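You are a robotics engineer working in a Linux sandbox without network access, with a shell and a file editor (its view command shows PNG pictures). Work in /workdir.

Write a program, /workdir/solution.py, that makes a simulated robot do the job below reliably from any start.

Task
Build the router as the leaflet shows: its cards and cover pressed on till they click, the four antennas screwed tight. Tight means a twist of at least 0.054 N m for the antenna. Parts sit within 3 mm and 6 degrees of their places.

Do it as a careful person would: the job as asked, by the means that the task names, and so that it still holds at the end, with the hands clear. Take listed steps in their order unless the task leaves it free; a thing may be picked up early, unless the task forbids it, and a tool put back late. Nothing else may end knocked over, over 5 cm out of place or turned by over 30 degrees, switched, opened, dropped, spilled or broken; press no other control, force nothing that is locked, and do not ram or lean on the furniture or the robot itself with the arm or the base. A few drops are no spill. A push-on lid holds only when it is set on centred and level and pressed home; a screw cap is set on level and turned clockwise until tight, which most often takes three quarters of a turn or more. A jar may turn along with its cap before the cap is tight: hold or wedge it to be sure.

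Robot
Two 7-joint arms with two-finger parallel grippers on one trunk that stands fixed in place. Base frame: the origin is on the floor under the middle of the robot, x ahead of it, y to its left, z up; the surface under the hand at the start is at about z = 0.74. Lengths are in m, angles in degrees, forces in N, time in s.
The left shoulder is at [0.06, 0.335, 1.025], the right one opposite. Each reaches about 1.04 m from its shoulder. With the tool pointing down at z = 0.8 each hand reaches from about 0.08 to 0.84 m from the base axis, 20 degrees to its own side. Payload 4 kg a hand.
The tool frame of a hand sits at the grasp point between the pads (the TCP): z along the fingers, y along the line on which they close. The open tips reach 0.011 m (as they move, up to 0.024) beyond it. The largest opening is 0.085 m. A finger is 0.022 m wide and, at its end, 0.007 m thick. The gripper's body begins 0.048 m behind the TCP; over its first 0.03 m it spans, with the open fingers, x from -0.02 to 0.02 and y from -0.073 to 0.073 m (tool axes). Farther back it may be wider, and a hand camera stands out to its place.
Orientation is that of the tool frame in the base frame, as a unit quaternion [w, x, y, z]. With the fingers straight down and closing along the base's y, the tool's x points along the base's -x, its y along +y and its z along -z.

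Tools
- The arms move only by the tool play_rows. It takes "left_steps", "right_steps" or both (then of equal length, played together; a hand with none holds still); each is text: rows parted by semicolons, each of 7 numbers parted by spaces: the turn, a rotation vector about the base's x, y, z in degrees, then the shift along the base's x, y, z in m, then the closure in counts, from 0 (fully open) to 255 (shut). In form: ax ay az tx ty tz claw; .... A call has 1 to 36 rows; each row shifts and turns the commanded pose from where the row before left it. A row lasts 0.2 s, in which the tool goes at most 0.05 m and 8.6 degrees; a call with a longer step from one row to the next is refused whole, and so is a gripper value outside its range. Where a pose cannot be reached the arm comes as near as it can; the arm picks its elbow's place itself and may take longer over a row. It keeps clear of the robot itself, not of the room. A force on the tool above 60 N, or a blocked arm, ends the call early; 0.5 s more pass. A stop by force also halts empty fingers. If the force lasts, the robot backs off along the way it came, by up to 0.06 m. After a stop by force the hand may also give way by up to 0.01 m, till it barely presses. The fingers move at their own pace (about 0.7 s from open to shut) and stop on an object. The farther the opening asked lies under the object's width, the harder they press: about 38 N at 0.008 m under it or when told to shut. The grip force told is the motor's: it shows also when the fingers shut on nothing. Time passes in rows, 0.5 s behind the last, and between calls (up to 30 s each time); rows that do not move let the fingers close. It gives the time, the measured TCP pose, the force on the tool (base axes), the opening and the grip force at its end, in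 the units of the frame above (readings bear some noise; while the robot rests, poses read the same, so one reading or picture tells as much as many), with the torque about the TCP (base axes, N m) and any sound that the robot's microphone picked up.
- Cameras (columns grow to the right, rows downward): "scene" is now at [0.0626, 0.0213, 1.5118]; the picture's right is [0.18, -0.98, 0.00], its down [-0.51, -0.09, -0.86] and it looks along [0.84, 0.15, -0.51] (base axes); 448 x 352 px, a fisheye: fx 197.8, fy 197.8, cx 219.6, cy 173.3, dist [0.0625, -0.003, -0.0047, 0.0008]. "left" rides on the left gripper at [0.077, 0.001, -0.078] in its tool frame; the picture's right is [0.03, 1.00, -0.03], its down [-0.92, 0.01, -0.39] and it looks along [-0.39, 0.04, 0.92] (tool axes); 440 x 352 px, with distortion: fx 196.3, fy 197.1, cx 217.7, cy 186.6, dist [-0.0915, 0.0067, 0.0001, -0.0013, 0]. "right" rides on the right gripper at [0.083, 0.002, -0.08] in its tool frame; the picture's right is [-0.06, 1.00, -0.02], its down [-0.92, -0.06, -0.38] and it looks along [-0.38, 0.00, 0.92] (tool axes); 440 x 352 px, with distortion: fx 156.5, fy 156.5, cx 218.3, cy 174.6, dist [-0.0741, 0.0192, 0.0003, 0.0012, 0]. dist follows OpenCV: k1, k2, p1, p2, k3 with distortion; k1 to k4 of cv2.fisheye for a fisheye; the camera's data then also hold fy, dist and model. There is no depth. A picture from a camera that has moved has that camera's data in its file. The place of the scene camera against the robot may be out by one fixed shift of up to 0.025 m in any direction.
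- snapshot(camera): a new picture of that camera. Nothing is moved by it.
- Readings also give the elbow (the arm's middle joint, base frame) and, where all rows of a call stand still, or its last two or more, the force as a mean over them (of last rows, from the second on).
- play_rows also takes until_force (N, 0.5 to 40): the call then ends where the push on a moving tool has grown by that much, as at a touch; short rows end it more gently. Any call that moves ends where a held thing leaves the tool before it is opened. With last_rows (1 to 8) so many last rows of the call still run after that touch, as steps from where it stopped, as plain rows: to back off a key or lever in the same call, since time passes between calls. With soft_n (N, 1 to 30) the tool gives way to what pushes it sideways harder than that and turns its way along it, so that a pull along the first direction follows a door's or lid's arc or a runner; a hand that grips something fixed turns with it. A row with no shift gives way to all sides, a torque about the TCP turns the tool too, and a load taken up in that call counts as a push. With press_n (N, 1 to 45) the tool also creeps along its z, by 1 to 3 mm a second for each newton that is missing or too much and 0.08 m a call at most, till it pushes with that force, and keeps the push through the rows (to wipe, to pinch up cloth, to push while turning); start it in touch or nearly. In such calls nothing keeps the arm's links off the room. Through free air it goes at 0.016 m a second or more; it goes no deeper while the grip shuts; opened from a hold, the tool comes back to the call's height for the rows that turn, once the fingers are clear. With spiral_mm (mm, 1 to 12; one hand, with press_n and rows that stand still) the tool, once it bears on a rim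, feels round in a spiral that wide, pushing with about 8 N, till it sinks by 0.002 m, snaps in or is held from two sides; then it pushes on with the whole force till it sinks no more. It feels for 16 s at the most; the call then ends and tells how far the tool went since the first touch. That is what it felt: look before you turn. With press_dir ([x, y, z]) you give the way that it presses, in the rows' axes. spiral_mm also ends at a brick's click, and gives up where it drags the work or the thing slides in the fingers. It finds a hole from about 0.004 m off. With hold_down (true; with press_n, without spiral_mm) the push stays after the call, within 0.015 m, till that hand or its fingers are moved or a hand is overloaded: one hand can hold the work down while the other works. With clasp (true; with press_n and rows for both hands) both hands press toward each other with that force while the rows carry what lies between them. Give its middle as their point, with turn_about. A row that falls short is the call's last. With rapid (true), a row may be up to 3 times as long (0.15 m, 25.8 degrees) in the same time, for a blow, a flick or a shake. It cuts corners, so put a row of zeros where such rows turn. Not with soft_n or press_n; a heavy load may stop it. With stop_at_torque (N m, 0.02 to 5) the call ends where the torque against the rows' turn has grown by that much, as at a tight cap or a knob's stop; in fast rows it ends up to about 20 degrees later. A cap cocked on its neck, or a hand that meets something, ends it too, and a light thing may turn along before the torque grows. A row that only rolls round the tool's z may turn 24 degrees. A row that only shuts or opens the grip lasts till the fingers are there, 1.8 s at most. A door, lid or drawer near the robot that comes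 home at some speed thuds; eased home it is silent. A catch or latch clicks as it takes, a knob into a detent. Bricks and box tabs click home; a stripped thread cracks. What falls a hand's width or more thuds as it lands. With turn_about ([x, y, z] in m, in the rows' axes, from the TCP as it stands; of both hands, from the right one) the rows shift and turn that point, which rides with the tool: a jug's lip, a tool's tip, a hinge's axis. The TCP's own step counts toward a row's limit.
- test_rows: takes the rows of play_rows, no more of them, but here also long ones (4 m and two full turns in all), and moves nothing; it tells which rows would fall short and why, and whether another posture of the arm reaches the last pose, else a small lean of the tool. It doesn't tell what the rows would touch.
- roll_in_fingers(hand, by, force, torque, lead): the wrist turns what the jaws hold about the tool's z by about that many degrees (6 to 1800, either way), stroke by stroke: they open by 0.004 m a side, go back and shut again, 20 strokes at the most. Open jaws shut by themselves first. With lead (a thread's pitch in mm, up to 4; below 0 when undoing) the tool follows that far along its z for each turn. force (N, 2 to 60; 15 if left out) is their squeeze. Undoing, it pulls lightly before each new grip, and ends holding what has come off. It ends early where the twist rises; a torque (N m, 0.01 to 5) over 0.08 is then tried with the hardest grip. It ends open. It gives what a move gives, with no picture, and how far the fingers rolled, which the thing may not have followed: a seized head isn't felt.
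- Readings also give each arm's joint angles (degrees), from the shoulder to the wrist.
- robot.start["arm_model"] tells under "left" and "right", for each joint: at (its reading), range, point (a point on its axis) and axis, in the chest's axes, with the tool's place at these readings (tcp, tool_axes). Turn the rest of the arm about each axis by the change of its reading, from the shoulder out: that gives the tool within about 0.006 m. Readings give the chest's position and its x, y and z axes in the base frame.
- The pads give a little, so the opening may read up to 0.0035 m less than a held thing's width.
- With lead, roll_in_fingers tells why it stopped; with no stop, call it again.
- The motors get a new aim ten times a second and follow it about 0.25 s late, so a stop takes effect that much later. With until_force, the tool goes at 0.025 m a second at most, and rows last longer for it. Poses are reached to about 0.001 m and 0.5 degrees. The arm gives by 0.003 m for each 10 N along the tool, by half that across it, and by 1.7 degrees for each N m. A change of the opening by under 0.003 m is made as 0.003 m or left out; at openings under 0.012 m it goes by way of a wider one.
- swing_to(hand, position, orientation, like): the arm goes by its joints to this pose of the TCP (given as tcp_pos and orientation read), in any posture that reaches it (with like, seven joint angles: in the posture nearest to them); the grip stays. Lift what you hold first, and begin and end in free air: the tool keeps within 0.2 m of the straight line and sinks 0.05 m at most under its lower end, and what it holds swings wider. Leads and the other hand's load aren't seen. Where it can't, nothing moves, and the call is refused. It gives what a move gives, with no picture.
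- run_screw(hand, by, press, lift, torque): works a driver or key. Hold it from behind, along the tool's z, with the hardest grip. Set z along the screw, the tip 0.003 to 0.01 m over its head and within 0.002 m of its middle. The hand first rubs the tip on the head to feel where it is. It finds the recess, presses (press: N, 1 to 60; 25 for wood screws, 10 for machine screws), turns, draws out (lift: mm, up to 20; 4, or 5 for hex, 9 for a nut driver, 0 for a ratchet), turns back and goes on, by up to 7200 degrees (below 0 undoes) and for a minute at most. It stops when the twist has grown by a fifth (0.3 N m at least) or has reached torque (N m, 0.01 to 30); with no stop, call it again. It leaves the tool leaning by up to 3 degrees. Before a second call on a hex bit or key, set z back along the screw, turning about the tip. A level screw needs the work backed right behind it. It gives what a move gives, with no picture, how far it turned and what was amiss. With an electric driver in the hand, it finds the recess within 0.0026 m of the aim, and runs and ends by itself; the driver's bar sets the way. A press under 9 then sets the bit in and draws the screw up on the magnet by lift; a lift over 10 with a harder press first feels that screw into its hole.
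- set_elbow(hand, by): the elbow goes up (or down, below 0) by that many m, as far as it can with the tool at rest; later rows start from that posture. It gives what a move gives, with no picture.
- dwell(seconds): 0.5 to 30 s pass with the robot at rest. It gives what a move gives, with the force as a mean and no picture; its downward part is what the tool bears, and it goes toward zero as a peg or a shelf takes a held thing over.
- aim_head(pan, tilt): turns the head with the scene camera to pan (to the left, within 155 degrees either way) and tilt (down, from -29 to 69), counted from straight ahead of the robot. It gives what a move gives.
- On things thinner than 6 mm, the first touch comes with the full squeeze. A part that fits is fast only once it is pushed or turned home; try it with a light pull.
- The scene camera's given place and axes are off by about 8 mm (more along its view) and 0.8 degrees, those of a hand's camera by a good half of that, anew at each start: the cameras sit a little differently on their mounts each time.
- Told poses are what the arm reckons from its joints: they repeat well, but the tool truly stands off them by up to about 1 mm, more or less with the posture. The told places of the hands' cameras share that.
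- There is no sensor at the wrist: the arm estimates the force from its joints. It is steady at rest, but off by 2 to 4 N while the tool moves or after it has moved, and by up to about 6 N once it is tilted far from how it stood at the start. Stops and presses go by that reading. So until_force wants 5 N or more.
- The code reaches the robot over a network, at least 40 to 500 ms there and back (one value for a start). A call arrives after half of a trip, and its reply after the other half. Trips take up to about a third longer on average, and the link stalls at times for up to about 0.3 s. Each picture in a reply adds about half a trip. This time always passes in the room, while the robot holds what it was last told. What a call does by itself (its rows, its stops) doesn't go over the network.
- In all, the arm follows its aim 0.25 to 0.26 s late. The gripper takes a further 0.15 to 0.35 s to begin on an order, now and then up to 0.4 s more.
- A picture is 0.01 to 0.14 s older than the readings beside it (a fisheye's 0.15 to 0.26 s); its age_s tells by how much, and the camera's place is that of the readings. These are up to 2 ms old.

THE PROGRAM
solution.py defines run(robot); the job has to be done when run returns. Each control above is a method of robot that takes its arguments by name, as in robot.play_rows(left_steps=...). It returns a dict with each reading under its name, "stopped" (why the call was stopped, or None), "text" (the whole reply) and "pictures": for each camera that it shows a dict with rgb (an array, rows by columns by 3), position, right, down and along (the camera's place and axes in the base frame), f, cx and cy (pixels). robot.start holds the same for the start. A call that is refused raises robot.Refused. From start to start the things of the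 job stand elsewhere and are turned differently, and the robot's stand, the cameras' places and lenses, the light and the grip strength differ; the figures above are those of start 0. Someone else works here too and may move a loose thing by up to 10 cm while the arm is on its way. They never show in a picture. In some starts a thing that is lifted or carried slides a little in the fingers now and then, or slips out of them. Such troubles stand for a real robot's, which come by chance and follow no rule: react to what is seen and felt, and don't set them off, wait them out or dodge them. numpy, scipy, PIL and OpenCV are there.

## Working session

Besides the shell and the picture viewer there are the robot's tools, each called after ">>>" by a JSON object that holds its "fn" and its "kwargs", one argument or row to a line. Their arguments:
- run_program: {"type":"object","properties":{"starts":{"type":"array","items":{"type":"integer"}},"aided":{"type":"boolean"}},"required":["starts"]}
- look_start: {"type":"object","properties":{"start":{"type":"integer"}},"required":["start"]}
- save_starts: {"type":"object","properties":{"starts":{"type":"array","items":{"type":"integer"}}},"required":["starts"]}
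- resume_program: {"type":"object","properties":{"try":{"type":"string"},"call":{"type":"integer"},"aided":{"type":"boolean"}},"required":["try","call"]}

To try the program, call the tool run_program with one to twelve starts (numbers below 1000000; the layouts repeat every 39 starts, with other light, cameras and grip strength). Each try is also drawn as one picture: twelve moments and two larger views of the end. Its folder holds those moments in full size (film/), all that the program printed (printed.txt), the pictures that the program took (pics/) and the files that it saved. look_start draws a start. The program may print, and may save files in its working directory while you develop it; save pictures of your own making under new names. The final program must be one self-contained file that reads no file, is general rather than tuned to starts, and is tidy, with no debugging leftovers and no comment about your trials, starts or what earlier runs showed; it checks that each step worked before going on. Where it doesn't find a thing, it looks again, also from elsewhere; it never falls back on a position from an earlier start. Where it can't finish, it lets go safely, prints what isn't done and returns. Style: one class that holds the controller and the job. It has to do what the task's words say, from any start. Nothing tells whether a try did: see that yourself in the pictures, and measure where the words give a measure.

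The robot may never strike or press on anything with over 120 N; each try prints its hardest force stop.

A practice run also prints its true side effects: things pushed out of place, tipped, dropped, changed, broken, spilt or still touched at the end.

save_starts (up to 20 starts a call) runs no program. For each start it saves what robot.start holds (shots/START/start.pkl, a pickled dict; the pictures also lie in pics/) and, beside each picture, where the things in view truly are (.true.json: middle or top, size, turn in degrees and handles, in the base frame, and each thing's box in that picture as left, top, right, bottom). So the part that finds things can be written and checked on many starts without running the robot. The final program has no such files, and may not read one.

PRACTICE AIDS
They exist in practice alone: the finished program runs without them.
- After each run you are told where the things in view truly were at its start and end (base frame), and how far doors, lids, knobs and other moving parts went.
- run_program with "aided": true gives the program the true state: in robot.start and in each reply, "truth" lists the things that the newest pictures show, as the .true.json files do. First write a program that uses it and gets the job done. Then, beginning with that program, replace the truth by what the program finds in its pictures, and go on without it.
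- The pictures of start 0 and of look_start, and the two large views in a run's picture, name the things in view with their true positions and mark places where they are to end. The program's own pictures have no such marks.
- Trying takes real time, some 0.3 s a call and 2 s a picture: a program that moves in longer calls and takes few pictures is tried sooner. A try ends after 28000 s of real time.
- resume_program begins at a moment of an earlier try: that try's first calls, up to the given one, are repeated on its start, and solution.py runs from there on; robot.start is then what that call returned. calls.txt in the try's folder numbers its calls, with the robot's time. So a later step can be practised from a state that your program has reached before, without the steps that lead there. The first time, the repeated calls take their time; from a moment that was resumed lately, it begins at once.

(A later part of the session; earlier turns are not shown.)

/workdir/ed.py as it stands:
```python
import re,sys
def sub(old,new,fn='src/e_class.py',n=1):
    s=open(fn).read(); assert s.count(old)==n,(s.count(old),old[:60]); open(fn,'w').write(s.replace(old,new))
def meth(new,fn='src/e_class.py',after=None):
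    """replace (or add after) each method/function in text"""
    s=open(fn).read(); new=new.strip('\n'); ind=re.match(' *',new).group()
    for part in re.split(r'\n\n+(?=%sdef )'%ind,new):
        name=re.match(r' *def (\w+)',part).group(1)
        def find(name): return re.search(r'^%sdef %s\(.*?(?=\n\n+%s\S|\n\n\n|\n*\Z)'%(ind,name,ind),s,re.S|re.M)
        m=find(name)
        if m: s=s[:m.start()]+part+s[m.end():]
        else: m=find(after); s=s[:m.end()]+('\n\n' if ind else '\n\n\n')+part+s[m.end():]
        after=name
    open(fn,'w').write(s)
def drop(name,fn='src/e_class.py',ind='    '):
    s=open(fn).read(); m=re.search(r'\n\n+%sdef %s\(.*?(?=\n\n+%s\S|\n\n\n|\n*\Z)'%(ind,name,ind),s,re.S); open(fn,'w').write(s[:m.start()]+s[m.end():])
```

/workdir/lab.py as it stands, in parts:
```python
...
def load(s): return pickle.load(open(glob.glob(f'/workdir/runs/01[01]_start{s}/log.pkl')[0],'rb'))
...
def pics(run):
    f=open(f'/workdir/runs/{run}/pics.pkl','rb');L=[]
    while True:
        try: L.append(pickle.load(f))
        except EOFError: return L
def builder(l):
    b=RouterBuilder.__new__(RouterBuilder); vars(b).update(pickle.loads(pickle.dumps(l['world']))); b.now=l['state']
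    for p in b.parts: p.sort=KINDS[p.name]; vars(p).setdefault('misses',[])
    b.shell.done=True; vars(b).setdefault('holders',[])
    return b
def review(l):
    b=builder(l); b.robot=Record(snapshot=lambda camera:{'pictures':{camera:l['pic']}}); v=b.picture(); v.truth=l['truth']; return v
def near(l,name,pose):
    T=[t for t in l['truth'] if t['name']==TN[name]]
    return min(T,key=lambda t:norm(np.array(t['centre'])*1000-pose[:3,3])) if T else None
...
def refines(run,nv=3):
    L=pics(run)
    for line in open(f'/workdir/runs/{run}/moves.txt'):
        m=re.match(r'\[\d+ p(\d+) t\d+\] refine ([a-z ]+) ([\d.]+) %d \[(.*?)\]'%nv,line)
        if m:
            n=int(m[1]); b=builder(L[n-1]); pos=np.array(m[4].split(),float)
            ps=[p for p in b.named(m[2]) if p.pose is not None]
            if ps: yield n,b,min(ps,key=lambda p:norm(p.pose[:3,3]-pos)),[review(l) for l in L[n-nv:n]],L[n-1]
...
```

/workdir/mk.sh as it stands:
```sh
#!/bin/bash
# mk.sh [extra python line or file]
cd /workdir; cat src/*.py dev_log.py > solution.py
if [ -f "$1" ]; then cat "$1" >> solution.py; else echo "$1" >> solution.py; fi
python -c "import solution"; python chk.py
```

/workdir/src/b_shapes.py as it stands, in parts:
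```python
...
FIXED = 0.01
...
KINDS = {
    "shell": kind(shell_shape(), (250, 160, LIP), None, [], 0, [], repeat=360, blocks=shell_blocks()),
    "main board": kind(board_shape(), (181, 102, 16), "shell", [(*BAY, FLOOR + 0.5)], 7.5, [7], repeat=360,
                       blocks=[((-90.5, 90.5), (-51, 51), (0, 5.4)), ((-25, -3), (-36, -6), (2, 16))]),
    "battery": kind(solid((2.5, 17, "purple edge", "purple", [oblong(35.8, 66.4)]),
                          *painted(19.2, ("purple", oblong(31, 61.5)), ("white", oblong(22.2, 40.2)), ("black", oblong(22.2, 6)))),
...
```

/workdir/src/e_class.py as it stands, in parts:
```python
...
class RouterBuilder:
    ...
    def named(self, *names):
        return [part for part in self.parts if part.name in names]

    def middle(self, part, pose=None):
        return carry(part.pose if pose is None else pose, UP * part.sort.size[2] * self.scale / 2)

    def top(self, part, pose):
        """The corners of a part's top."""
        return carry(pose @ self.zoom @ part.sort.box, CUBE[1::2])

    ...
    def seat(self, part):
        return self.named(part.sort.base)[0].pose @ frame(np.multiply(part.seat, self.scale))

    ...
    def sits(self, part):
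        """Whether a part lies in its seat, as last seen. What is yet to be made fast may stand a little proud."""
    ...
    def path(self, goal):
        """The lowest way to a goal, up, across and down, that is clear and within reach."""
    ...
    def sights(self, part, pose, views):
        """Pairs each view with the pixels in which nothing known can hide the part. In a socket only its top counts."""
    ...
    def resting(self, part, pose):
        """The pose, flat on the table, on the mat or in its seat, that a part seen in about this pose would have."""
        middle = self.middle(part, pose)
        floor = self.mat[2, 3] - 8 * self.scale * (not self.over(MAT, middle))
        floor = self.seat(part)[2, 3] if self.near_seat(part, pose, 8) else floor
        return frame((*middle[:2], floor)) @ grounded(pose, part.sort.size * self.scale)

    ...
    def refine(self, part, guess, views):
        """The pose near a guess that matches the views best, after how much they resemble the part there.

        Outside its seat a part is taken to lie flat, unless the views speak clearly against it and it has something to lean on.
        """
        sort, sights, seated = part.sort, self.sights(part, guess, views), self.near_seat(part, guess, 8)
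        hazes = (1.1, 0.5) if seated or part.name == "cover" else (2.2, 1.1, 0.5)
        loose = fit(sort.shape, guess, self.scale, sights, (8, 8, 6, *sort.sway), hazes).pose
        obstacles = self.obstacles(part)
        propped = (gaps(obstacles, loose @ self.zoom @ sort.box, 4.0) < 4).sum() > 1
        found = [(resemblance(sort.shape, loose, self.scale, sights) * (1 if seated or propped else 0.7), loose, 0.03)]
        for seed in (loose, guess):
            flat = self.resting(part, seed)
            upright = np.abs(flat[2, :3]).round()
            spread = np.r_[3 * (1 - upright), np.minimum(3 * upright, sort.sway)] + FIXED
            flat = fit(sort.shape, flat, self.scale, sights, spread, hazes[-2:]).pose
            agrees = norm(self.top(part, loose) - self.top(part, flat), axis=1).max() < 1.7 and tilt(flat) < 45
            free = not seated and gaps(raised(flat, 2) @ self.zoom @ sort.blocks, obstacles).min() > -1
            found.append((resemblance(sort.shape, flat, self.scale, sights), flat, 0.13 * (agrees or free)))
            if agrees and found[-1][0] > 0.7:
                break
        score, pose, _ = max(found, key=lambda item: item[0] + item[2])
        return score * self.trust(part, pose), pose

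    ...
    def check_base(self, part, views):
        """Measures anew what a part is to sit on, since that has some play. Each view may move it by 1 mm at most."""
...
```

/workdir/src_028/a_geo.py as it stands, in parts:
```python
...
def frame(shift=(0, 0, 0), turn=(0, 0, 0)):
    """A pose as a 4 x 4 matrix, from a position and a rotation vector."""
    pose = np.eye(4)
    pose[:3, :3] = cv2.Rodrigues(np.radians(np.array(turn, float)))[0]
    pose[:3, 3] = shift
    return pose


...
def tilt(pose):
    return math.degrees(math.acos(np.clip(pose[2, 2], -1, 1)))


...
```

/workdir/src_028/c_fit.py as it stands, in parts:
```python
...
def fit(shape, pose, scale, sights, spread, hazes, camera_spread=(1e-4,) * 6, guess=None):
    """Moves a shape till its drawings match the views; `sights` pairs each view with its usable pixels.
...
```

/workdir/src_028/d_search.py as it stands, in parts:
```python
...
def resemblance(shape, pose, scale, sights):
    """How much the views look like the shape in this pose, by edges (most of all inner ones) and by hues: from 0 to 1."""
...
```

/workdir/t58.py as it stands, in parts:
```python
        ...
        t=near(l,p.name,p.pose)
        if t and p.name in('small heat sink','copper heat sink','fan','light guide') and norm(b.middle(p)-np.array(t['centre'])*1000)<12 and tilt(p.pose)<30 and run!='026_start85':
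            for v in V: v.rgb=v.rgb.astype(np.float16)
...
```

View /workdir/v/a.png

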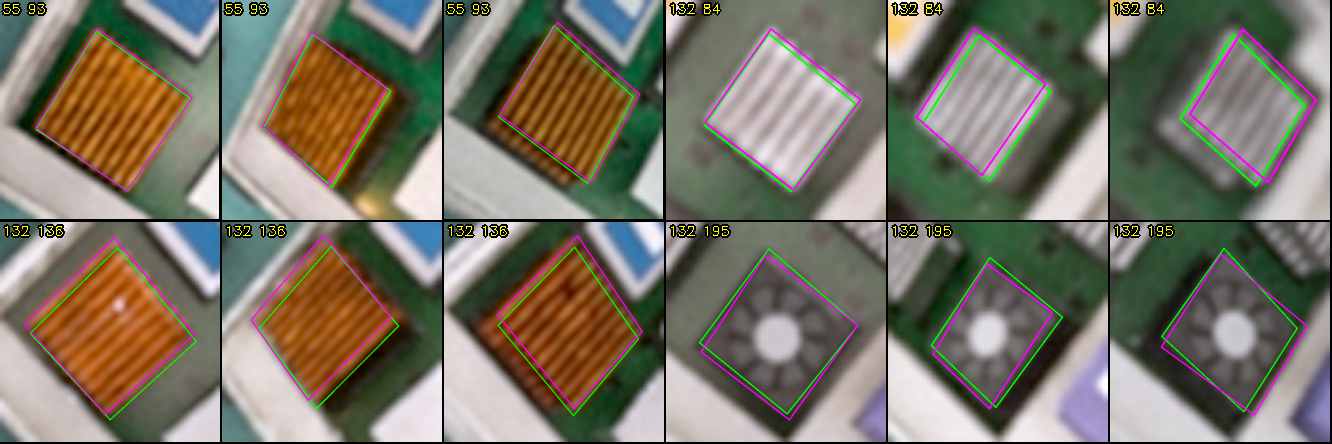

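```bash
cd /workdir && grep -n "^def kind" -A14 src/b_shapes.py | cut -c1-170; grep -n "^def socketed" -A6 src/b_shapes.py | cut -c1-170; cat > t61.py <<'E'
from lab import *
from multiprocessing import Pool
D=[d for d in pickle.load(open('seated.pkl','rb')) if d[3].name!='light guide']
def one(i):
    run,n,b,p,V,t=D[i]; R=[]; V=[Record(**{**vars(v),'rgb':np.float32(v.rgb)}) for v in V]
    for q in b.parts: q.sort=KINDS[q.name]
    for z,sw in eval(sys.argv[1]):
        g=b.resting(p,p.pose); P=fit(p.sort.shape,g,b.scale,b.sights(p,g,V),(8,8,z,sw,sw,8),(1.1,.5)).pose; E=inv(b.seat(p))@P
        R+=[norm(b.middle(p,E)[:2]),np.sort(b.top(p,E)[:,2])[2:].mean()-p.sort.size[2]*b.scale,tilt(E)]
    return [t['centre'][2]*1000-b.middle(p,b.seat(p))[2],t['tilt']]+R
with Pool(2) as P: R=np.array(P.map(one,range(len(D))))
for nm in ('small heat sink','copper heat sink','fan'):
    I=np.array([d[3].name==nm for d in D]); ok=I&(R[:,1]<2)&(R[:,0]<2.4)
    print(nm,ok.sum()); print('   p90  ',np.percentile(R[ok,2:],90,axis=0).round(1)); print('   max  ',R[ok,2:].max(0).round(1))
    for i in np.flatnonzero(I&~ok): print('   NOT',R[i,1],R[i,2:].round(1))
E
python t61.py "[(6,8),(6,2),(6,1),(1,1)]"
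```

```text
95:def kind(shape, size, base, seats, depth, lows, repeat=180, blocks=None, fixing=None, sway=(12, 12, 8)):
96-    """A kind of part. Its `seats` lie in the frame of its `base`, `depth` under their rims, and it looks the same
97-    every `repeat` degrees. The fingers take it by the last of its `blocks`, down to one of `lows` above its foot.
98-    `fixing` is how it is made fast, and `sway` how far it may be turned about its axes from a first guess."""
99-    whole = (-size[0] / 2, size[0] / 2), (-size[1] / 2, size[1] / 2), (0, size[2])
100-    return Record(shape=shape, size=np.array(size, float), box=block(*whole), base=base, seats=seats, depth=depth, lows=lows,
101-                  repeat=repeat, blocks=np.array([block(*spans) for spans in blocks or [whole]]), fixing=fixing, sway=sway)
102-
103-
104-def socketed(shape, height, patches, lows, **options):
105-    return kind(shape, (*SOCKETS[patches[0]][:2], height), "main board",
106-                [(*SOCKETS[patch][2:], 2) for patch in patches], 3.4, lows, **options)
107-
108-
109-def pinch(tip, width, cost):
104:def socketed(shape, height, patches, lows, **options):
105-    return kind(shape, (*SOCKETS[patches[0]][:2], height), "main board",
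106-                [(*SOCKETS[patch][2:], 2) for patch in patches], 3.4, lows, **options)
107-
108-
109-def pinch(tip, width, cost):
110-    """A grip, from a frame between the fingertips whose z points to the wrist."""
small heat sink 89
   p90   [1.  1.3 1.9 1.  1.4 1.5 1.  1.3 1.2 1.  1.2 1.2]
   max   [4.2 4.5 4.3 4.3 4.3 3.2 4.4 3.3 1.9 4.3 2.7 1.8]
   NOT 9.0 [1.4 2.8 8.9 1.4 2.7 8.6 1.4 2.7 8.  1.4 2.6 8.1]
   NOT 8.0 [0.4 3.2 7.2 0.3 2.9 5.  0.2 2.4 1.8 0.3 2.1 1.5]
copper heat sink 47
   p90   [1.6 1.8 1.8 1.6 1.8 1.5 1.7 1.7 1.2 1.6 1.6 1.1]
   max   [6.  3.3 3.8 6.  3.3 3.5 6.  4.1 3.2 6.  2.2 2.2]
fan 45
   p90   [1.5 1.5 3.8 1.5 1.5 3.  1.6 1.3 1.8 1.5 1.2 1.8]
   max   [3.  2.4 4.9 3.1 2.4 3.8 3.1 1.9 2.5 3.1 1.9 2.4]
   NOT 6.0 [1.9 3.5 4.9 1.7 3.1 3.4 1.7 2.8 2.4 1.7 2.7 2.3]
   NOT 7.0 [ 1.8 10.5  6.2  1.9 10.3  5.3  2.   9.7  1.8  1.7  8.6  1.8]
```

```bash
cd /workdir && cat > t62.py <<'E'
from lab import *
from multiprocessing import Pool
D=[d for d in pickle.load(open('seated.pkl','rb')) if d[3].name!='light guide']
def one(i):
    run,n,b,p,V,t=D[i]; R=[]; V=[Record(**{**vars(v),'rgb':np.float32(v.rgb)}) for v in V]
    for q in b.parts: q.sort=KINDS[q.name]
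    S=b.sights(p,p.pose,V); sc,P=b.refine(p,p.pose,V); p.pose=P; b.check_base(p,V); E=inv(b.seat(p))@P
    proud=np.sort(b.top(p,E)[:,2])[2:].mean()-p.sort.size[2]*b.scale
    if proud<1.9 and t['tilt']<2 and norm(b.middle(p,E)[:2])<1.6: return
    F=fit(p.sort.shape,b.resting(p,P),b.scale,S,(3,3,FIXED,FIXED,FIXED,3),(1.1,.5)).pose
    return '%s p%d %s true %d: off %.1f proud %.1f tilt %.1f loose-flat %.3f'%(run.replace('_start','/'),n,p.name[:5],t['tilt'],norm(b.middle(p,E)[:2]),proud,tilt(E),resemblance(p.sort.shape,P,b.scale,S)-resemblance(p.sort.shape,F,b.scale,S))
with Pool(2) as P: print('\n'.join(r for r in P.map(one,range(len(D))) if r))
E
python t62.py
```

```text
023/55 p93 coppe true 0: off 0.3 proud 2.9 tilt 3.6 loose-flat 0.001
023/55 p98 coppe true 0: off 0.5 proud 3.2 tilt 2.5 loose-flat 0.034
023/55 p103 coppe true 0: off 0.7 proud 2.4 tilt 2.6 loose-flat 0.007
026/119 p83 small true 0: off 2.0 proud 1.8 tilt 2.3 loose-flat 0.004
026/88 p110 fan true 0: off 0.7 proud 1.9 tilt 5.4 loose-flat -0.019
026/89 p423 small true 0: off 0.8 proud 2.2 tilt 3.3 loose-flat 0.027
027/124 p78 small true 9: off 1.5 proud 2.7 tilt 8.6 loose-flat 0.035
027/85 p70 small true 0: off 1.0 proud 2.1 tilt 3.2 loose-flat 0.003
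027/85 p88 small true 8: off 1.0 proud 3.3 tilt 7.9 loose-flat 0.086
028/132 p84 small true 0: off 0.7 proud 3.9 tilt 2.7 loose-flat 0.008
028/132 p91 small true 0: off 0.6 proud 3.4 tilt 0.5 loose-flat 0.036
028/132 p96 small true 0: off 0.2 proud 2.0 tilt 2.0 loose-flat 0.021
028/132 p111 small true 0: off 0.4 proud 2.3 tilt 1.5 loose-flat 0.034
028/132 p136 coppe true 0: off 0.5 proud 3.4 tilt 0.9 loose-flat 0.001
028/132 p188 fan true 6: off 2.8 proud 3.5 tilt 5.0 loose-flat 0.085
028/132 p195 fan true 0: off 1.8 proud 4.9 tilt 10.7 loose-flat -0.024
028/132 p202 fan true 0: off 1.1 proud 4.0 tilt 8.5 loose-flat -0.014
028/132 p207 fan true 7: off 5.7 proud 0.0 tilt 0.0 loose-flat -0.000
028/132 p212 fan true 0: off 1.8 proud 0.0 tilt 0.0 loose-flat -0.001
028/158 p104 coppe true 0: off 2.9 proud 0.0 tilt 0.0 loose-flat 0.001
028/158 p135 fan true 0: off 0.6 proud 2.2 tilt 4.8 loose-flat -0.005
```

```bash
cd /workdir && python - <<'E'
from ed import *
sub("flat, 0.13 * (agrees or free)))","flat, 0.13 if agrees or free else 0.045 * seated))")
E
cat > t63.py <<'E'
# parts judged not to sit, judged anew
from lab import *
from multiprocessing import Pool
def one(run):
    L=None; out=[]
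    for line in open(f'runs/{run}/moves.txt'):
        m=re.match(r'\[\d+ p(\d+) t\d+\] sits ([a-z ]+) False \[(.*?)\] ([\d.]+)',line)
        if m and norm(np.array(m[3].split(),float)[:2])<5 and float(m[4])<30:
            L=L or pics(run); n=int(m[1]); b=builder(L[n-1]); p=[p for p in b.named(m[2]) if p.seat and not p.done][0]; V=[review(l) for l in L[n-3:n]]
            s,p.pose=b.refine(p,p.pose,V); b.check_base(p,V); t=near(L[n-1],p.name,frame(b.middle(p)))
            if t: out.append('%s p%d %s z%.1f t%d: %s'%(run.replace('_start','/'),n,p.name[:4],t['centre'][2]*1000-b.middle(p,b.seat(p))[2],t['tilt'],'SITS' if b.sits(p) else 'no'))
    return out
with Pool(2) as P: R=sum(P.map(one,[r[5:] for r in sorted(glob.glob('runs/0[12]*_*')) if r[5:8]>='018' and '026_start85' not in r and os.path.exists(r+'/pics.pkl')],1),[])
for i in range(0,len(R),4): print(''.join('%-38s'%r for r in R[i:i+4]))
E
python t63.py
```

```text
018/16 p115 fan z1.9 t0: SITS         018/17 p86 copp z1.6 t0: SITS         018/18 p38 main z4.6 t5: no           018/8 p120 batt z6.1 t22: no          
019/54 p225 smal z-0.1 t0: SITS       019/6 p37 main z4.3 t3: no            023/52 p38 main z5.0 t5: no           023/55 p93 copp z0.7 t0: SITS         
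023/55 p98 copp z0.7 t0: no           023/55 p103 copp z0.7 t0: SITS        026/119 p78 smal z1.0 t0: SITS        027/124 p78 smal z1.5 t9: no          
027/85 p88 smal z1.6 t8: no           028/132 p84 smal z1.2 t0: SITS        028/132 p91 smal z1.2 t0: no          028/132 p136 copp z0.7 t0: SITS       
028/132 p188 fan z2.7 t6: no          028/132 p195 fan z0.6 t0: SITS        028/132 p202 fan z0.6 t0: SITS        028/135 p38 main z5.7 t5: no          
```

```bash
cd /workdir && bash mk.sh "GO_ON=False" && cp -r src src_029 && rm -f seated.pkl.bak; df -h /workdir | tail -1
```

```text
/dev/vda        252G   20G   62G  24% /
```

>>> {"fn": "run_program", "kwargs": {
  "starts": [20,21,22,23,24,25,26,159,161,163],
  "aided": true
}}

```text
start 20: the program ran to its end; ended at 1700 s after 797 calls; force stops 0; side effects: none; picture: runs/029_start20/film.png
truly, at the start (base frame, m): main board middle [0.418, -0.418, 0.766], turned 105.0 degrees; copper heat sink middle [0.617, -0.449, 0.762], turned -17.0 degrees; small heat sink middle [0.729, -0.451, 0.757], turned -172.0 degrees; small heat sink middle [0.691, -0.377, 0.764], turned 109.0 degrees; cooling fan middle [0.546, -0.384, 0.763], turned 30.0 degrees; backup battery middle [0.529, -0.297, 0.766], turned -11.0 degrees; light guide middle [0.612, -0.291, 0.767], turned 15.0 degrees; blue radio card middle [0.671, -0.244, 0.762], turned 26.0 degrees; red radio card middle [0.539, -0.217, 0.762], turned 104.0 degrees; yellow radio card middle [0.676, -0.3, 0.762], turned -47.0 degrees; router cover middle [0.44, 0.254, 0.772], turned -88.0 degrees; antenna middle [0.578, 0.377, 0.824], turned 8.0 degrees; antenna middle [0.574, 0.313, 0.824], turned 143.0 degrees; antenna middle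 [0.595, 0.261, 0.824], turned -60.0 degrees; antenna middle [0.602, 0.179, 0.824], turned -86.0 degrees; router shell middle [0.562, -0.013, 0.77], turned -86.0 degrees
truly, at the end (base frame, m): router cover middle [0.552, -0.014, 0.789], turned -87.0 degrees; antenna middle [0.622, 0.079, 0.841], turned -51.0 degrees; antenna middle [0.626, 0.02, 0.841], turned 85.0 degrees; antenna middle [0.629, -0.039, 0.841], turned -104.0 degrees; antenna middle [0.633, -0.097, 0.841], turned -146.0 degrees
The router is built.
wall 2608 sim 1700 pics 153

start 21: the program ran to its end; ended at 2587 s after 1132 calls; force stops 0; side effects: none; picture: runs/029_start21/film.png
truly, at the start (base frame, m): main board middle [0.484, -0.102, 0.758], turned -82.0 degrees; copper heat sink middle [0.748, -0.066, 0.755], turned 102.0 degrees; small heat sink middle [0.806, -0.256, 0.753], turned -62.0 degrees; small heat sink middle [0.708, -0.311, 0.745], turned -74.0 degrees; cooling fan middle [0.667, -0.228, 0.752], turned 150.0 degrees; backup battery middle [0.588, -0.324, 0.747], turned -84.0 degrees; light guide middle [0.76, -0.155, 0.756], turned 142.0 degrees; blue radio card middle [0.616, -0.202, 0.75], turned -78.0 degrees; red radio card middle [0.663, -0.087, 0.75], turned -90.0 degrees; yellow radio card middle [0.785, -0.197, 0.75], turned 1.0 degrees; router cover middle [0.511, 0.398, 0.761], turned -86.0 degrees; antenna middle [0.633, 0.497, 0.814], turned 1.0 degrees; antenna middle [0.664, 0.462, 0.814], turned 73.0 degrees; antenna middle [0.659, 0.374, 0.814], turned -55.0 degrees; antenna middle [0.679, 0.326, 0.814], turned -84.0 degrees; teal router board middle [0.607, 0.125, 0.749], turned -84.0 degrees
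truly, at the end (base frame, m): router cover middle [0.635, 0.128, 0.778], turned 96.0 degrees; antenna middle [0.703, 0.225, 0.831], turned 158.0 degrees; antenna middle [0.709, 0.165, 0.831], turned -130.0 degrees; antenna middle [0.715, 0.105, 0.831], turned 102.0 degrees; antenna middle [0.721, 0.046, 0.831], turned 72.0 degrees
The router is built.
wall 3633 sim 2587 pics 287

start 22: the program ran to its end; ended at 1914 s after 854 calls; force stops 0; side effects: none; picture: runs/029_start22/film.png
truly, at the start (base frame, m): main board middle [0.505, -0.337, 0.759], turned -128.0 degrees; copper heat sink middle [0.73, -0.304, 0.753], turned 155.0 degrees; small heat sink middle [0.713, -0.172, 0.752], turned -48.0 degrees; small heat sink middle [0.64, -0.293, 0.752], turned 170.0 degrees; cooling fan middle [0.613, -0.362, 0.751], turned -9.0 degrees; backup battery middle [0.755, -0.446, 0.751], turned -34.0 degrees; light guide middle [0.726, -0.239, 0.754], turned -53.0 degrees; blue radio card middle [0.609, -0.224, 0.749], turned -107.0 degrees; red radio card middle [0.422, -0.175, 0.746], turned -163.0 degrees; yellow radio card middle [0.661, -0.255, 0.749], turned -46.0 degrees; router cover middle [0.541, 0.282, 0.76], turned -93.0 degrees; antenna middle [0.686, 0.362, 0.812], turned -124.0 degrees; antenna middle [0.698, 0.33, 0.812], turned 16.0 degrees; antenna middle [0.712, 0.233, 0.812], turned -23.0 degrees; antenna middle [0.699, 0.192, 0.812], turned -91.0 degrees; teal router board middle [0.604, 0.002, 0.748], turned -91.0 degrees
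truly, at the end (base frame, m): router cover middle [0.632, 0.001, 0.777], turned -91.0 degrees; antenna middle [0.711, 0.089, 0.83], turned -45.0 degrees; antenna middle [0.71, 0.029, 0.83], turned 110.0 degrees; antenna middle [0.708, -0.031, 0.83], turned 56.0 degrees; antenna middle [0.707, -0.091, 0.83], turned -14.0 degrees
The router is built.
wall 2951 sim 1914 pics 153

start 23: the program ran to its end; ended at 1805 s after 816 calls; force stops 0; side effects: none; picture: runs/029_start23/film.png
truly, at the start (base frame, m): main board middle [0.431, -0.504, 0.767], turned 75.0 degrees; copper heat sink middle [0.7, -0.425, 0.764], turned -54.0 degrees; small heat sink middle [0.387, -0.361, 0.755], turned -143.0 degrees; small heat sink middle [0.7, -0.531, 0.762], turned 147.0 degrees; cooling fan middle [0.602, -0.444, 0.761], turned 139.0 degrees; backup battery middle [0.653, -0.564, 0.764], turned -2.0 degrees; light guide middle [0.627, -0.392, 0.765], turned 176.0 degrees; blue radio card middle [0.544, -0.345, 0.759], turned 147.0 degrees; red radio card middle [0.429, -0.125, 0.759], turned -152.0 degrees; yellow radio card middle [0.552, -0.529, 0.759], turned -16.0 degrees; router cover middle [0.55, 0.157, 0.77], turned 163.0 degrees; antenna middle [0.713, 0.242, 0.824], turned 4.0 degrees; antenna middle [0.709, 0.15, 0.824], turned 54.0 degrees; antenna middle [0.725, 0.095, 0.824], turned 54.0 degrees; antenna middle [0.704, 0.046, 0.824], turned -95.0 degrees; teal router board middle [0.593, -0.14, 0.758], turned -95.0 degrees
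truly, at the end (base frame, m): router cover middle [0.621, -0.143, 0.788], turned -95.0 degrees; antenna middle [0.708, -0.059, 0.842], turned 146.0 degrees; antenna middle [0.702, -0.12, 0.842], turned -165.0 degrees; antenna middle [0.697, -0.18, 0.842], turned -164.0 degrees; antenna middle [0.691, -0.241, 0.842], turned 46.0 degrees
The router is built.
wall 2757 sim 1805 pics 153

start 24: the program ran to its end; ended at 1700 s after 802 calls; force stops 0; side effects: none; picture: runs/029_start24/film.png
truly, at the start (base frame, m): main board middle [0.455, -0.182, 0.76], turned -76.0 degrees; copper heat sink middle [0.618, -0.113, 0.754], turned -58.0 degrees; small heat sink middle [0.613, -0.382, 0.745], turned 18.0 degrees; small heat sink middle [0.678, -0.246, 0.753], turned -150.0 degrees; cooling fan middle [0.574, -0.308, 0.751], turned 169.0 degrees; backup battery middle [0.688, -0.372, 0.751], turned -161.0 degrees; light guide middle [0.674, -0.195, 0.755], turned 134.0 degrees; blue radio card middle [0.544, -0.169, 0.75], turned 115.0 degrees; red radio card middle [0.77, -0.353, 0.742], turned 48.0 degrees; yellow radio card middle [0.587, -0.238, 0.75], turned 160.0 degrees; router cover middle [0.469, 0.335, 0.761], turned -87.0 degrees; antenna middle [0.594, 0.435, 0.813], turned -101.0 degrees; antenna middle [0.641, 0.375, 0.813], turned 137.0 degrees; antenna middle [0.616, 0.342, 0.813], turned 78.0 degrees; antenna middle [0.633, 0.261, 0.813], turned -85.0 degrees; teal router board middle [0.558, 0.064, 0.749], turned -85.0 degrees
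truly, at the end (base frame, m): router cover middle [0.585, 0.066, 0.778], turned -86.0 degrees; antenna middle [0.655, 0.16, 0.83], turned 92.0 degrees; antenna middle [0.659, 0.101, 0.83], turned 151.0 degrees; antenna middle [0.663, 0.042, 0.83], turned 91.0 degrees; antenna middle [0.668, -0.017, 0.83], turned -71.0 degrees
The router is built.
wall 2669 sim 1700 pics 153

start 25: the program ran to its end; ended at 2277 s after 983 calls; force stops 0; side effects: none; picture: runs/029_start25/film.png
truly, at the start (base frame, m): main board middle [0.568, -0.327, 0.75], turned -6.0 degrees; copper heat sink middle [0.707, -0.11, 0.75], turned -24.0 degrees; small heat sink middle [0.507, -0.21, 0.749], turned -133.0 degrees; small heat sink middle [0.792, -0.092, 0.749], turned -42.0 degrees; cooling fan middle [0.69, -0.297, 0.748], turned 90.0 degrees; backup battery middle [0.656, -0.163, 0.751], turned -109.0 degrees; light guide middle [0.707, -0.252, 0.751], turned 8.0 degrees; blue radio card middle [0.487, -0.18, 0.743], turned -96.0 degrees; red radio card middle [0.568, -0.129, 0.746], turned 175.0 degrees; yellow radio card middle [0.814, -0.374, 0.739], turned 140.0 degrees; router cover middle [0.545, 0.319, 0.757], turned -86.0 degrees; antenna middle [0.683, 0.445, 0.807], turned 106.0 degrees; antenna middle [0.701, 0.346, 0.807], turned 129.0 degrees; antenna middle [0.72, 0.294, 0.807], turned -74.0 degrees; antenna middle [0.706, 0.25, 0.807], turned -84.0 degrees; teal router board middle [0.637, 0.057, 0.745], turned -84.0 degrees
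truly, at the end (base frame, m): router cover middle [0.664, 0.059, 0.773], turned -85.0 degrees; antenna middle [0.73, 0.152, 0.824], turned 115.0 degrees; antenna middle [0.735, 0.095, 0.824], turned 3.0 degrees; antenna middle [0.741, 0.037, 0.824], turned 156.0 degrees; antenna middle [0.746, -0.02, 0.824], turned 148.0 degrees
The router is built.
wall 3303 sim 2277 pics 175

start 26: the program ran to its end; ended at 1874 s after 903 calls; force stops 0; side effects: none; picture: runs/029_start26/film.png
truly, at the start (base frame, m): main board middle [0.543, -0.23, 0.769], turned 25.0 degrees; copper heat sink middle [0.71, -0.06, 0.764], turned -14.0 degrees; small heat sink middle [0.57, -0.09, 0.762], turned 179.0 degrees; small heat sink middle [0.752, -0.2, 0.762], turned 50.0 degrees; cooling fan middle [0.678, -0.261, 0.761], turned 110.0 degrees; backup battery middle [0.797, -0.264, 0.764], turned 102.0 degrees; light guide middle [0.705, -0.189, 0.765], turned -98.0 degrees; blue radio card middle [0.613, -0.118, 0.76], turned 97.0 degrees; red radio card middle [0.658, -0.055, 0.76], turned 45.0 degrees; yellow radio card middle [0.808, -0.351, 0.752], turned 3.0 degrees; router cover middle [0.564, 0.386, 0.77], turned -90.0 degrees; antenna middle [0.706, 0.472, 0.823], turned 52.0 degrees; antenna middle [0.722, 0.422, 0.823], turned 30.0 degrees; antenna middle [0.725, 0.392, 0.823], turned 30.0 degrees; antenna middle [0.725, 0.303, 0.823], turned -88.0 degrees; teal router board middle [0.64, 0.109, 0.758], turned -88.0 degrees
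truly, at the end (base frame, m): router cover middle [0.667, 0.109, 0.788], turned 92.0 degrees; antenna middle [0.741, 0.2, 0.84], turned 172.0 degrees; antenna middle [0.743, 0.141, 0.84], turned 158.0 degrees; antenna middle [0.745, 0.081, 0.84], turned -154.0 degrees; antenna middle [0.746, 0.021, 0.84], turned 28.0 degrees
The router is built.
wall 2798 sim 1874 pics 157

start 159: the program ran to its end; ended at 1792 s after 843 calls; force stops 0; side effects: none; picture: runs/029_start159/film.png
truly, at the start (base frame, m): main board middle [0.43, -0.366, 0.76], turned 92.0 degrees; copper heat sink middle [0.625, -0.321, 0.758], turned -165.0 degrees; small heat sink middle [0.724, -0.426, 0.757], turned -61.0 degrees; small heat sink middle [0.55, -0.418, 0.757], turned -171.0 degrees; cooling fan middle [0.594, -0.365, 0.755], turned 145.0 degrees; backup battery middle [0.752, -0.353, 0.757], turned 17.0 degrees; light guide middle [0.736, -0.298, 0.759], turned 70.0 degrees; blue radio card middle [0.587, -0.283, 0.754], turned -60.0 degrees; red radio card middle [0.41, -0.131, 0.754], turned -52.0 degrees; yellow radio card middle [0.393, -0.071, 0.75], turned 15.0 degrees; router cover middle [0.49, 0.269, 0.764], turned -90.0 degrees; antenna middle [0.667, 0.355, 0.817], turned 176.0 degrees; antenna middle [0.623, 0.299, 0.817], turned 62.0 degrees; antenna middle [0.643, 0.275, 0.817], turned -163.0 degrees; antenna middle [0.652, 0.187, 0.817], turned -88.0 degrees; teal router board middle [0.568, -0.008, 0.752], turned -88.0 degrees
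truly, at the end (base frame, m): router cover middle [0.595, -0.007, 0.782], turned -88.0 degrees; antenna middle [0.669, 0.085, 0.835], turned -92.0 degrees; antenna middle [0.671, 0.025, 0.835], turned 153.0 degrees; antenna middle [0.673, -0.035, 0.835], turned -71.0 degrees; antenna middle [0.675, -0.094, 0.835], turned 3.0 degrees
The router is built.
wall 2875 sim 1792 pics 158

start 161: the program ran to its end; ended at 2031 s after 849 calls; force stops 0; side effects: none; picture: runs/029_start161/film.png
truly, at the start (base frame, m): main board middle [0.416, -0.317, 0.768], turned 87.0 degrees; copper heat sink middle [0.61, -0.104, 0.765], turned -53.0 degrees; small heat sink middle [0.501, -0.342, 0.764], turned -146.0 degrees; small heat sink middle [0.679, -0.119, 0.764], turned 79.0 degrees; cooling fan middle [0.638, -0.258, 0.762], turned 21.0 degrees; backup battery middle [0.697, -0.304, 0.766], turned 86.0 degrees; light guide middle [0.677, -0.169, 0.766], turned 81.0 degrees; blue radio card middle [0.607, -0.186, 0.761], turned 66.0 degrees; red radio card middle [0.701, -0.199, 0.761], turned 88.0 degrees; yellow radio card middle [0.55, -0.316, 0.761], turned 160.0 degrees; router cover middle [0.43, 0.322, 0.771], turned -86.0 degrees; antenna middle [0.563, 0.439, 0.822], turned -54.0 degrees; antenna middle [0.579, 0.399, 0.822], turned -26.0 degrees; antenna middle [0.569, 0.29, 0.822], turned -103.0 degrees; antenna middle [0.593, 0.254, 0.822], turned -84.0 degrees; teal router board middle [0.524, 0.059, 0.76], turned -84.0 degrees
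truly, at the end (base frame, m): router cover middle [0.551, 0.063, 0.788], turned -84.0 degrees; antenna middle [0.616, 0.157, 0.839], turned 64.0 degrees; antenna middle [0.622, 0.099, 0.839], turned 105.0 degrees; antenna middle [0.628, 0.041, 0.839], turned 29.0 degrees; antenna middle [0.634, -0.016, 0.839], turned 61.0 degrees
The router is built.
wall 2947 sim 2031 pics 165

start 163: the program ran to its end; ended at 1788 s after 815 calls; force stops 0; side effects: none; picture: runs/029_start163/film.png
truly, at the start (base frame, m): main board middle [0.486, -0.33, 0.753], turned 92.0 degrees; copper heat sink middle [0.68, -0.293, 0.747], turned -57.0 degrees; small heat sink middle [0.764, -0.373, 0.738], turned 149.0 degrees; small heat sink middle [0.745, -0.469, 0.742], turned -153.0 degrees; cooling fan middle [0.61, -0.34, 0.745], turned 157.0 degrees; backup battery middle [0.68, -0.441, 0.748], turned 93.0 degrees; light guide middle [0.638, -0.219, 0.748], turned -63.0 degrees; blue radio card middle [0.566, -0.289, 0.743], turned -80.0 degrees; red radio card middle [0.565, -0.233, 0.743], turned 172.0 degrees; yellow radio card middle [0.592, -0.433, 0.743], turned 175.0 degrees; router cover middle [0.5, 0.214, 0.753], turned -90.0 degrees; antenna middle [0.635, 0.29, 0.804], turned -31.0 degrees; antenna middle [0.639, 0.262, 0.804], turned -15.0 degrees; antenna middle [0.64, 0.185, 0.804], turned -172.0 degrees; antenna middle [0.656, 0.135, 0.804], turned -88.0 degrees; teal router board middle [0.575, -0.053, 0.742], turned -88.0 degrees
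truly, at the end (base frame, m): router cover middle [0.601, -0.052, 0.77], turned -88.0 degrees; antenna middle [0.673, 0.037, 0.821], turned 91.0 degrees; antenna middle [0.675, -0.02, 0.821], turned 150.0 degrees; antenna middle [0.677, -0.078, 0.821], turned -37.0 degrees; antenna middle [0.679, -0.135, 0.821], turned 32.0 degrees
The router is built.
wall 2659 sim 1788 pics 155
```

```bash
cd /workdir && wc -l src/*.py && python sm.py runs/029_start* 2>&1 | cut -c1-220 | head -80
```

```text
  148 src/a_geo.py
  193 src/b_shapes.py
  194 src/c_fit.py
  114 src/d_search.py
  767 src/e_class.py
 1416 total
# 029_start159
 main@67 R NO(-0.5 1.2 3.3/4.8) R ok 
 smal@228? R ok 
 ante@748 L ok 
# 029_start161
 main@67 R NO(0.4 2.5 3.6/4.6) R ok 
 cove@426 L notake? L ok snap30 
 ante@749 L ok 
# 029_start163
 smal@206? R ok 
 smal@234? R ok 
 copp@260? R ok 
 ligh@286? R ok 
 ante@723 L ok 
# 029_start20
 smal@227? R ok 
 ante@701 L ok 
# 029_start21
 main@80 L NO(0.4 2.2 3.9/4.8) L ok 
 yell@207 noplan Rrest R ok snap22 
 smal@270?65 R notake?55 Rrest notake?12 R ok 
 cove@689? L notake?? L ok snap30 
 ante@1033 L ok 
# 029_start22
 ante@760 L ok 
# 029_start23
 fan@356? R ok 
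 ante@429? R ok 
 ante@713 L ok 
# 029_start24
 yell@159? R ok snap38 
 smal@194? R ok 
 smal@224? R ok 
 ante@712 L ok 
# 029_start25
 main@65 R NO(0.3 2.9 2.9/4.7) L ok 
 ante@828 L SLIP?? Lrest? Lrest L ok 
# 029_start26
 yell@166 Rrest L ok snap22 
 fan@390? R ok 
 ante@804 L ok 
```

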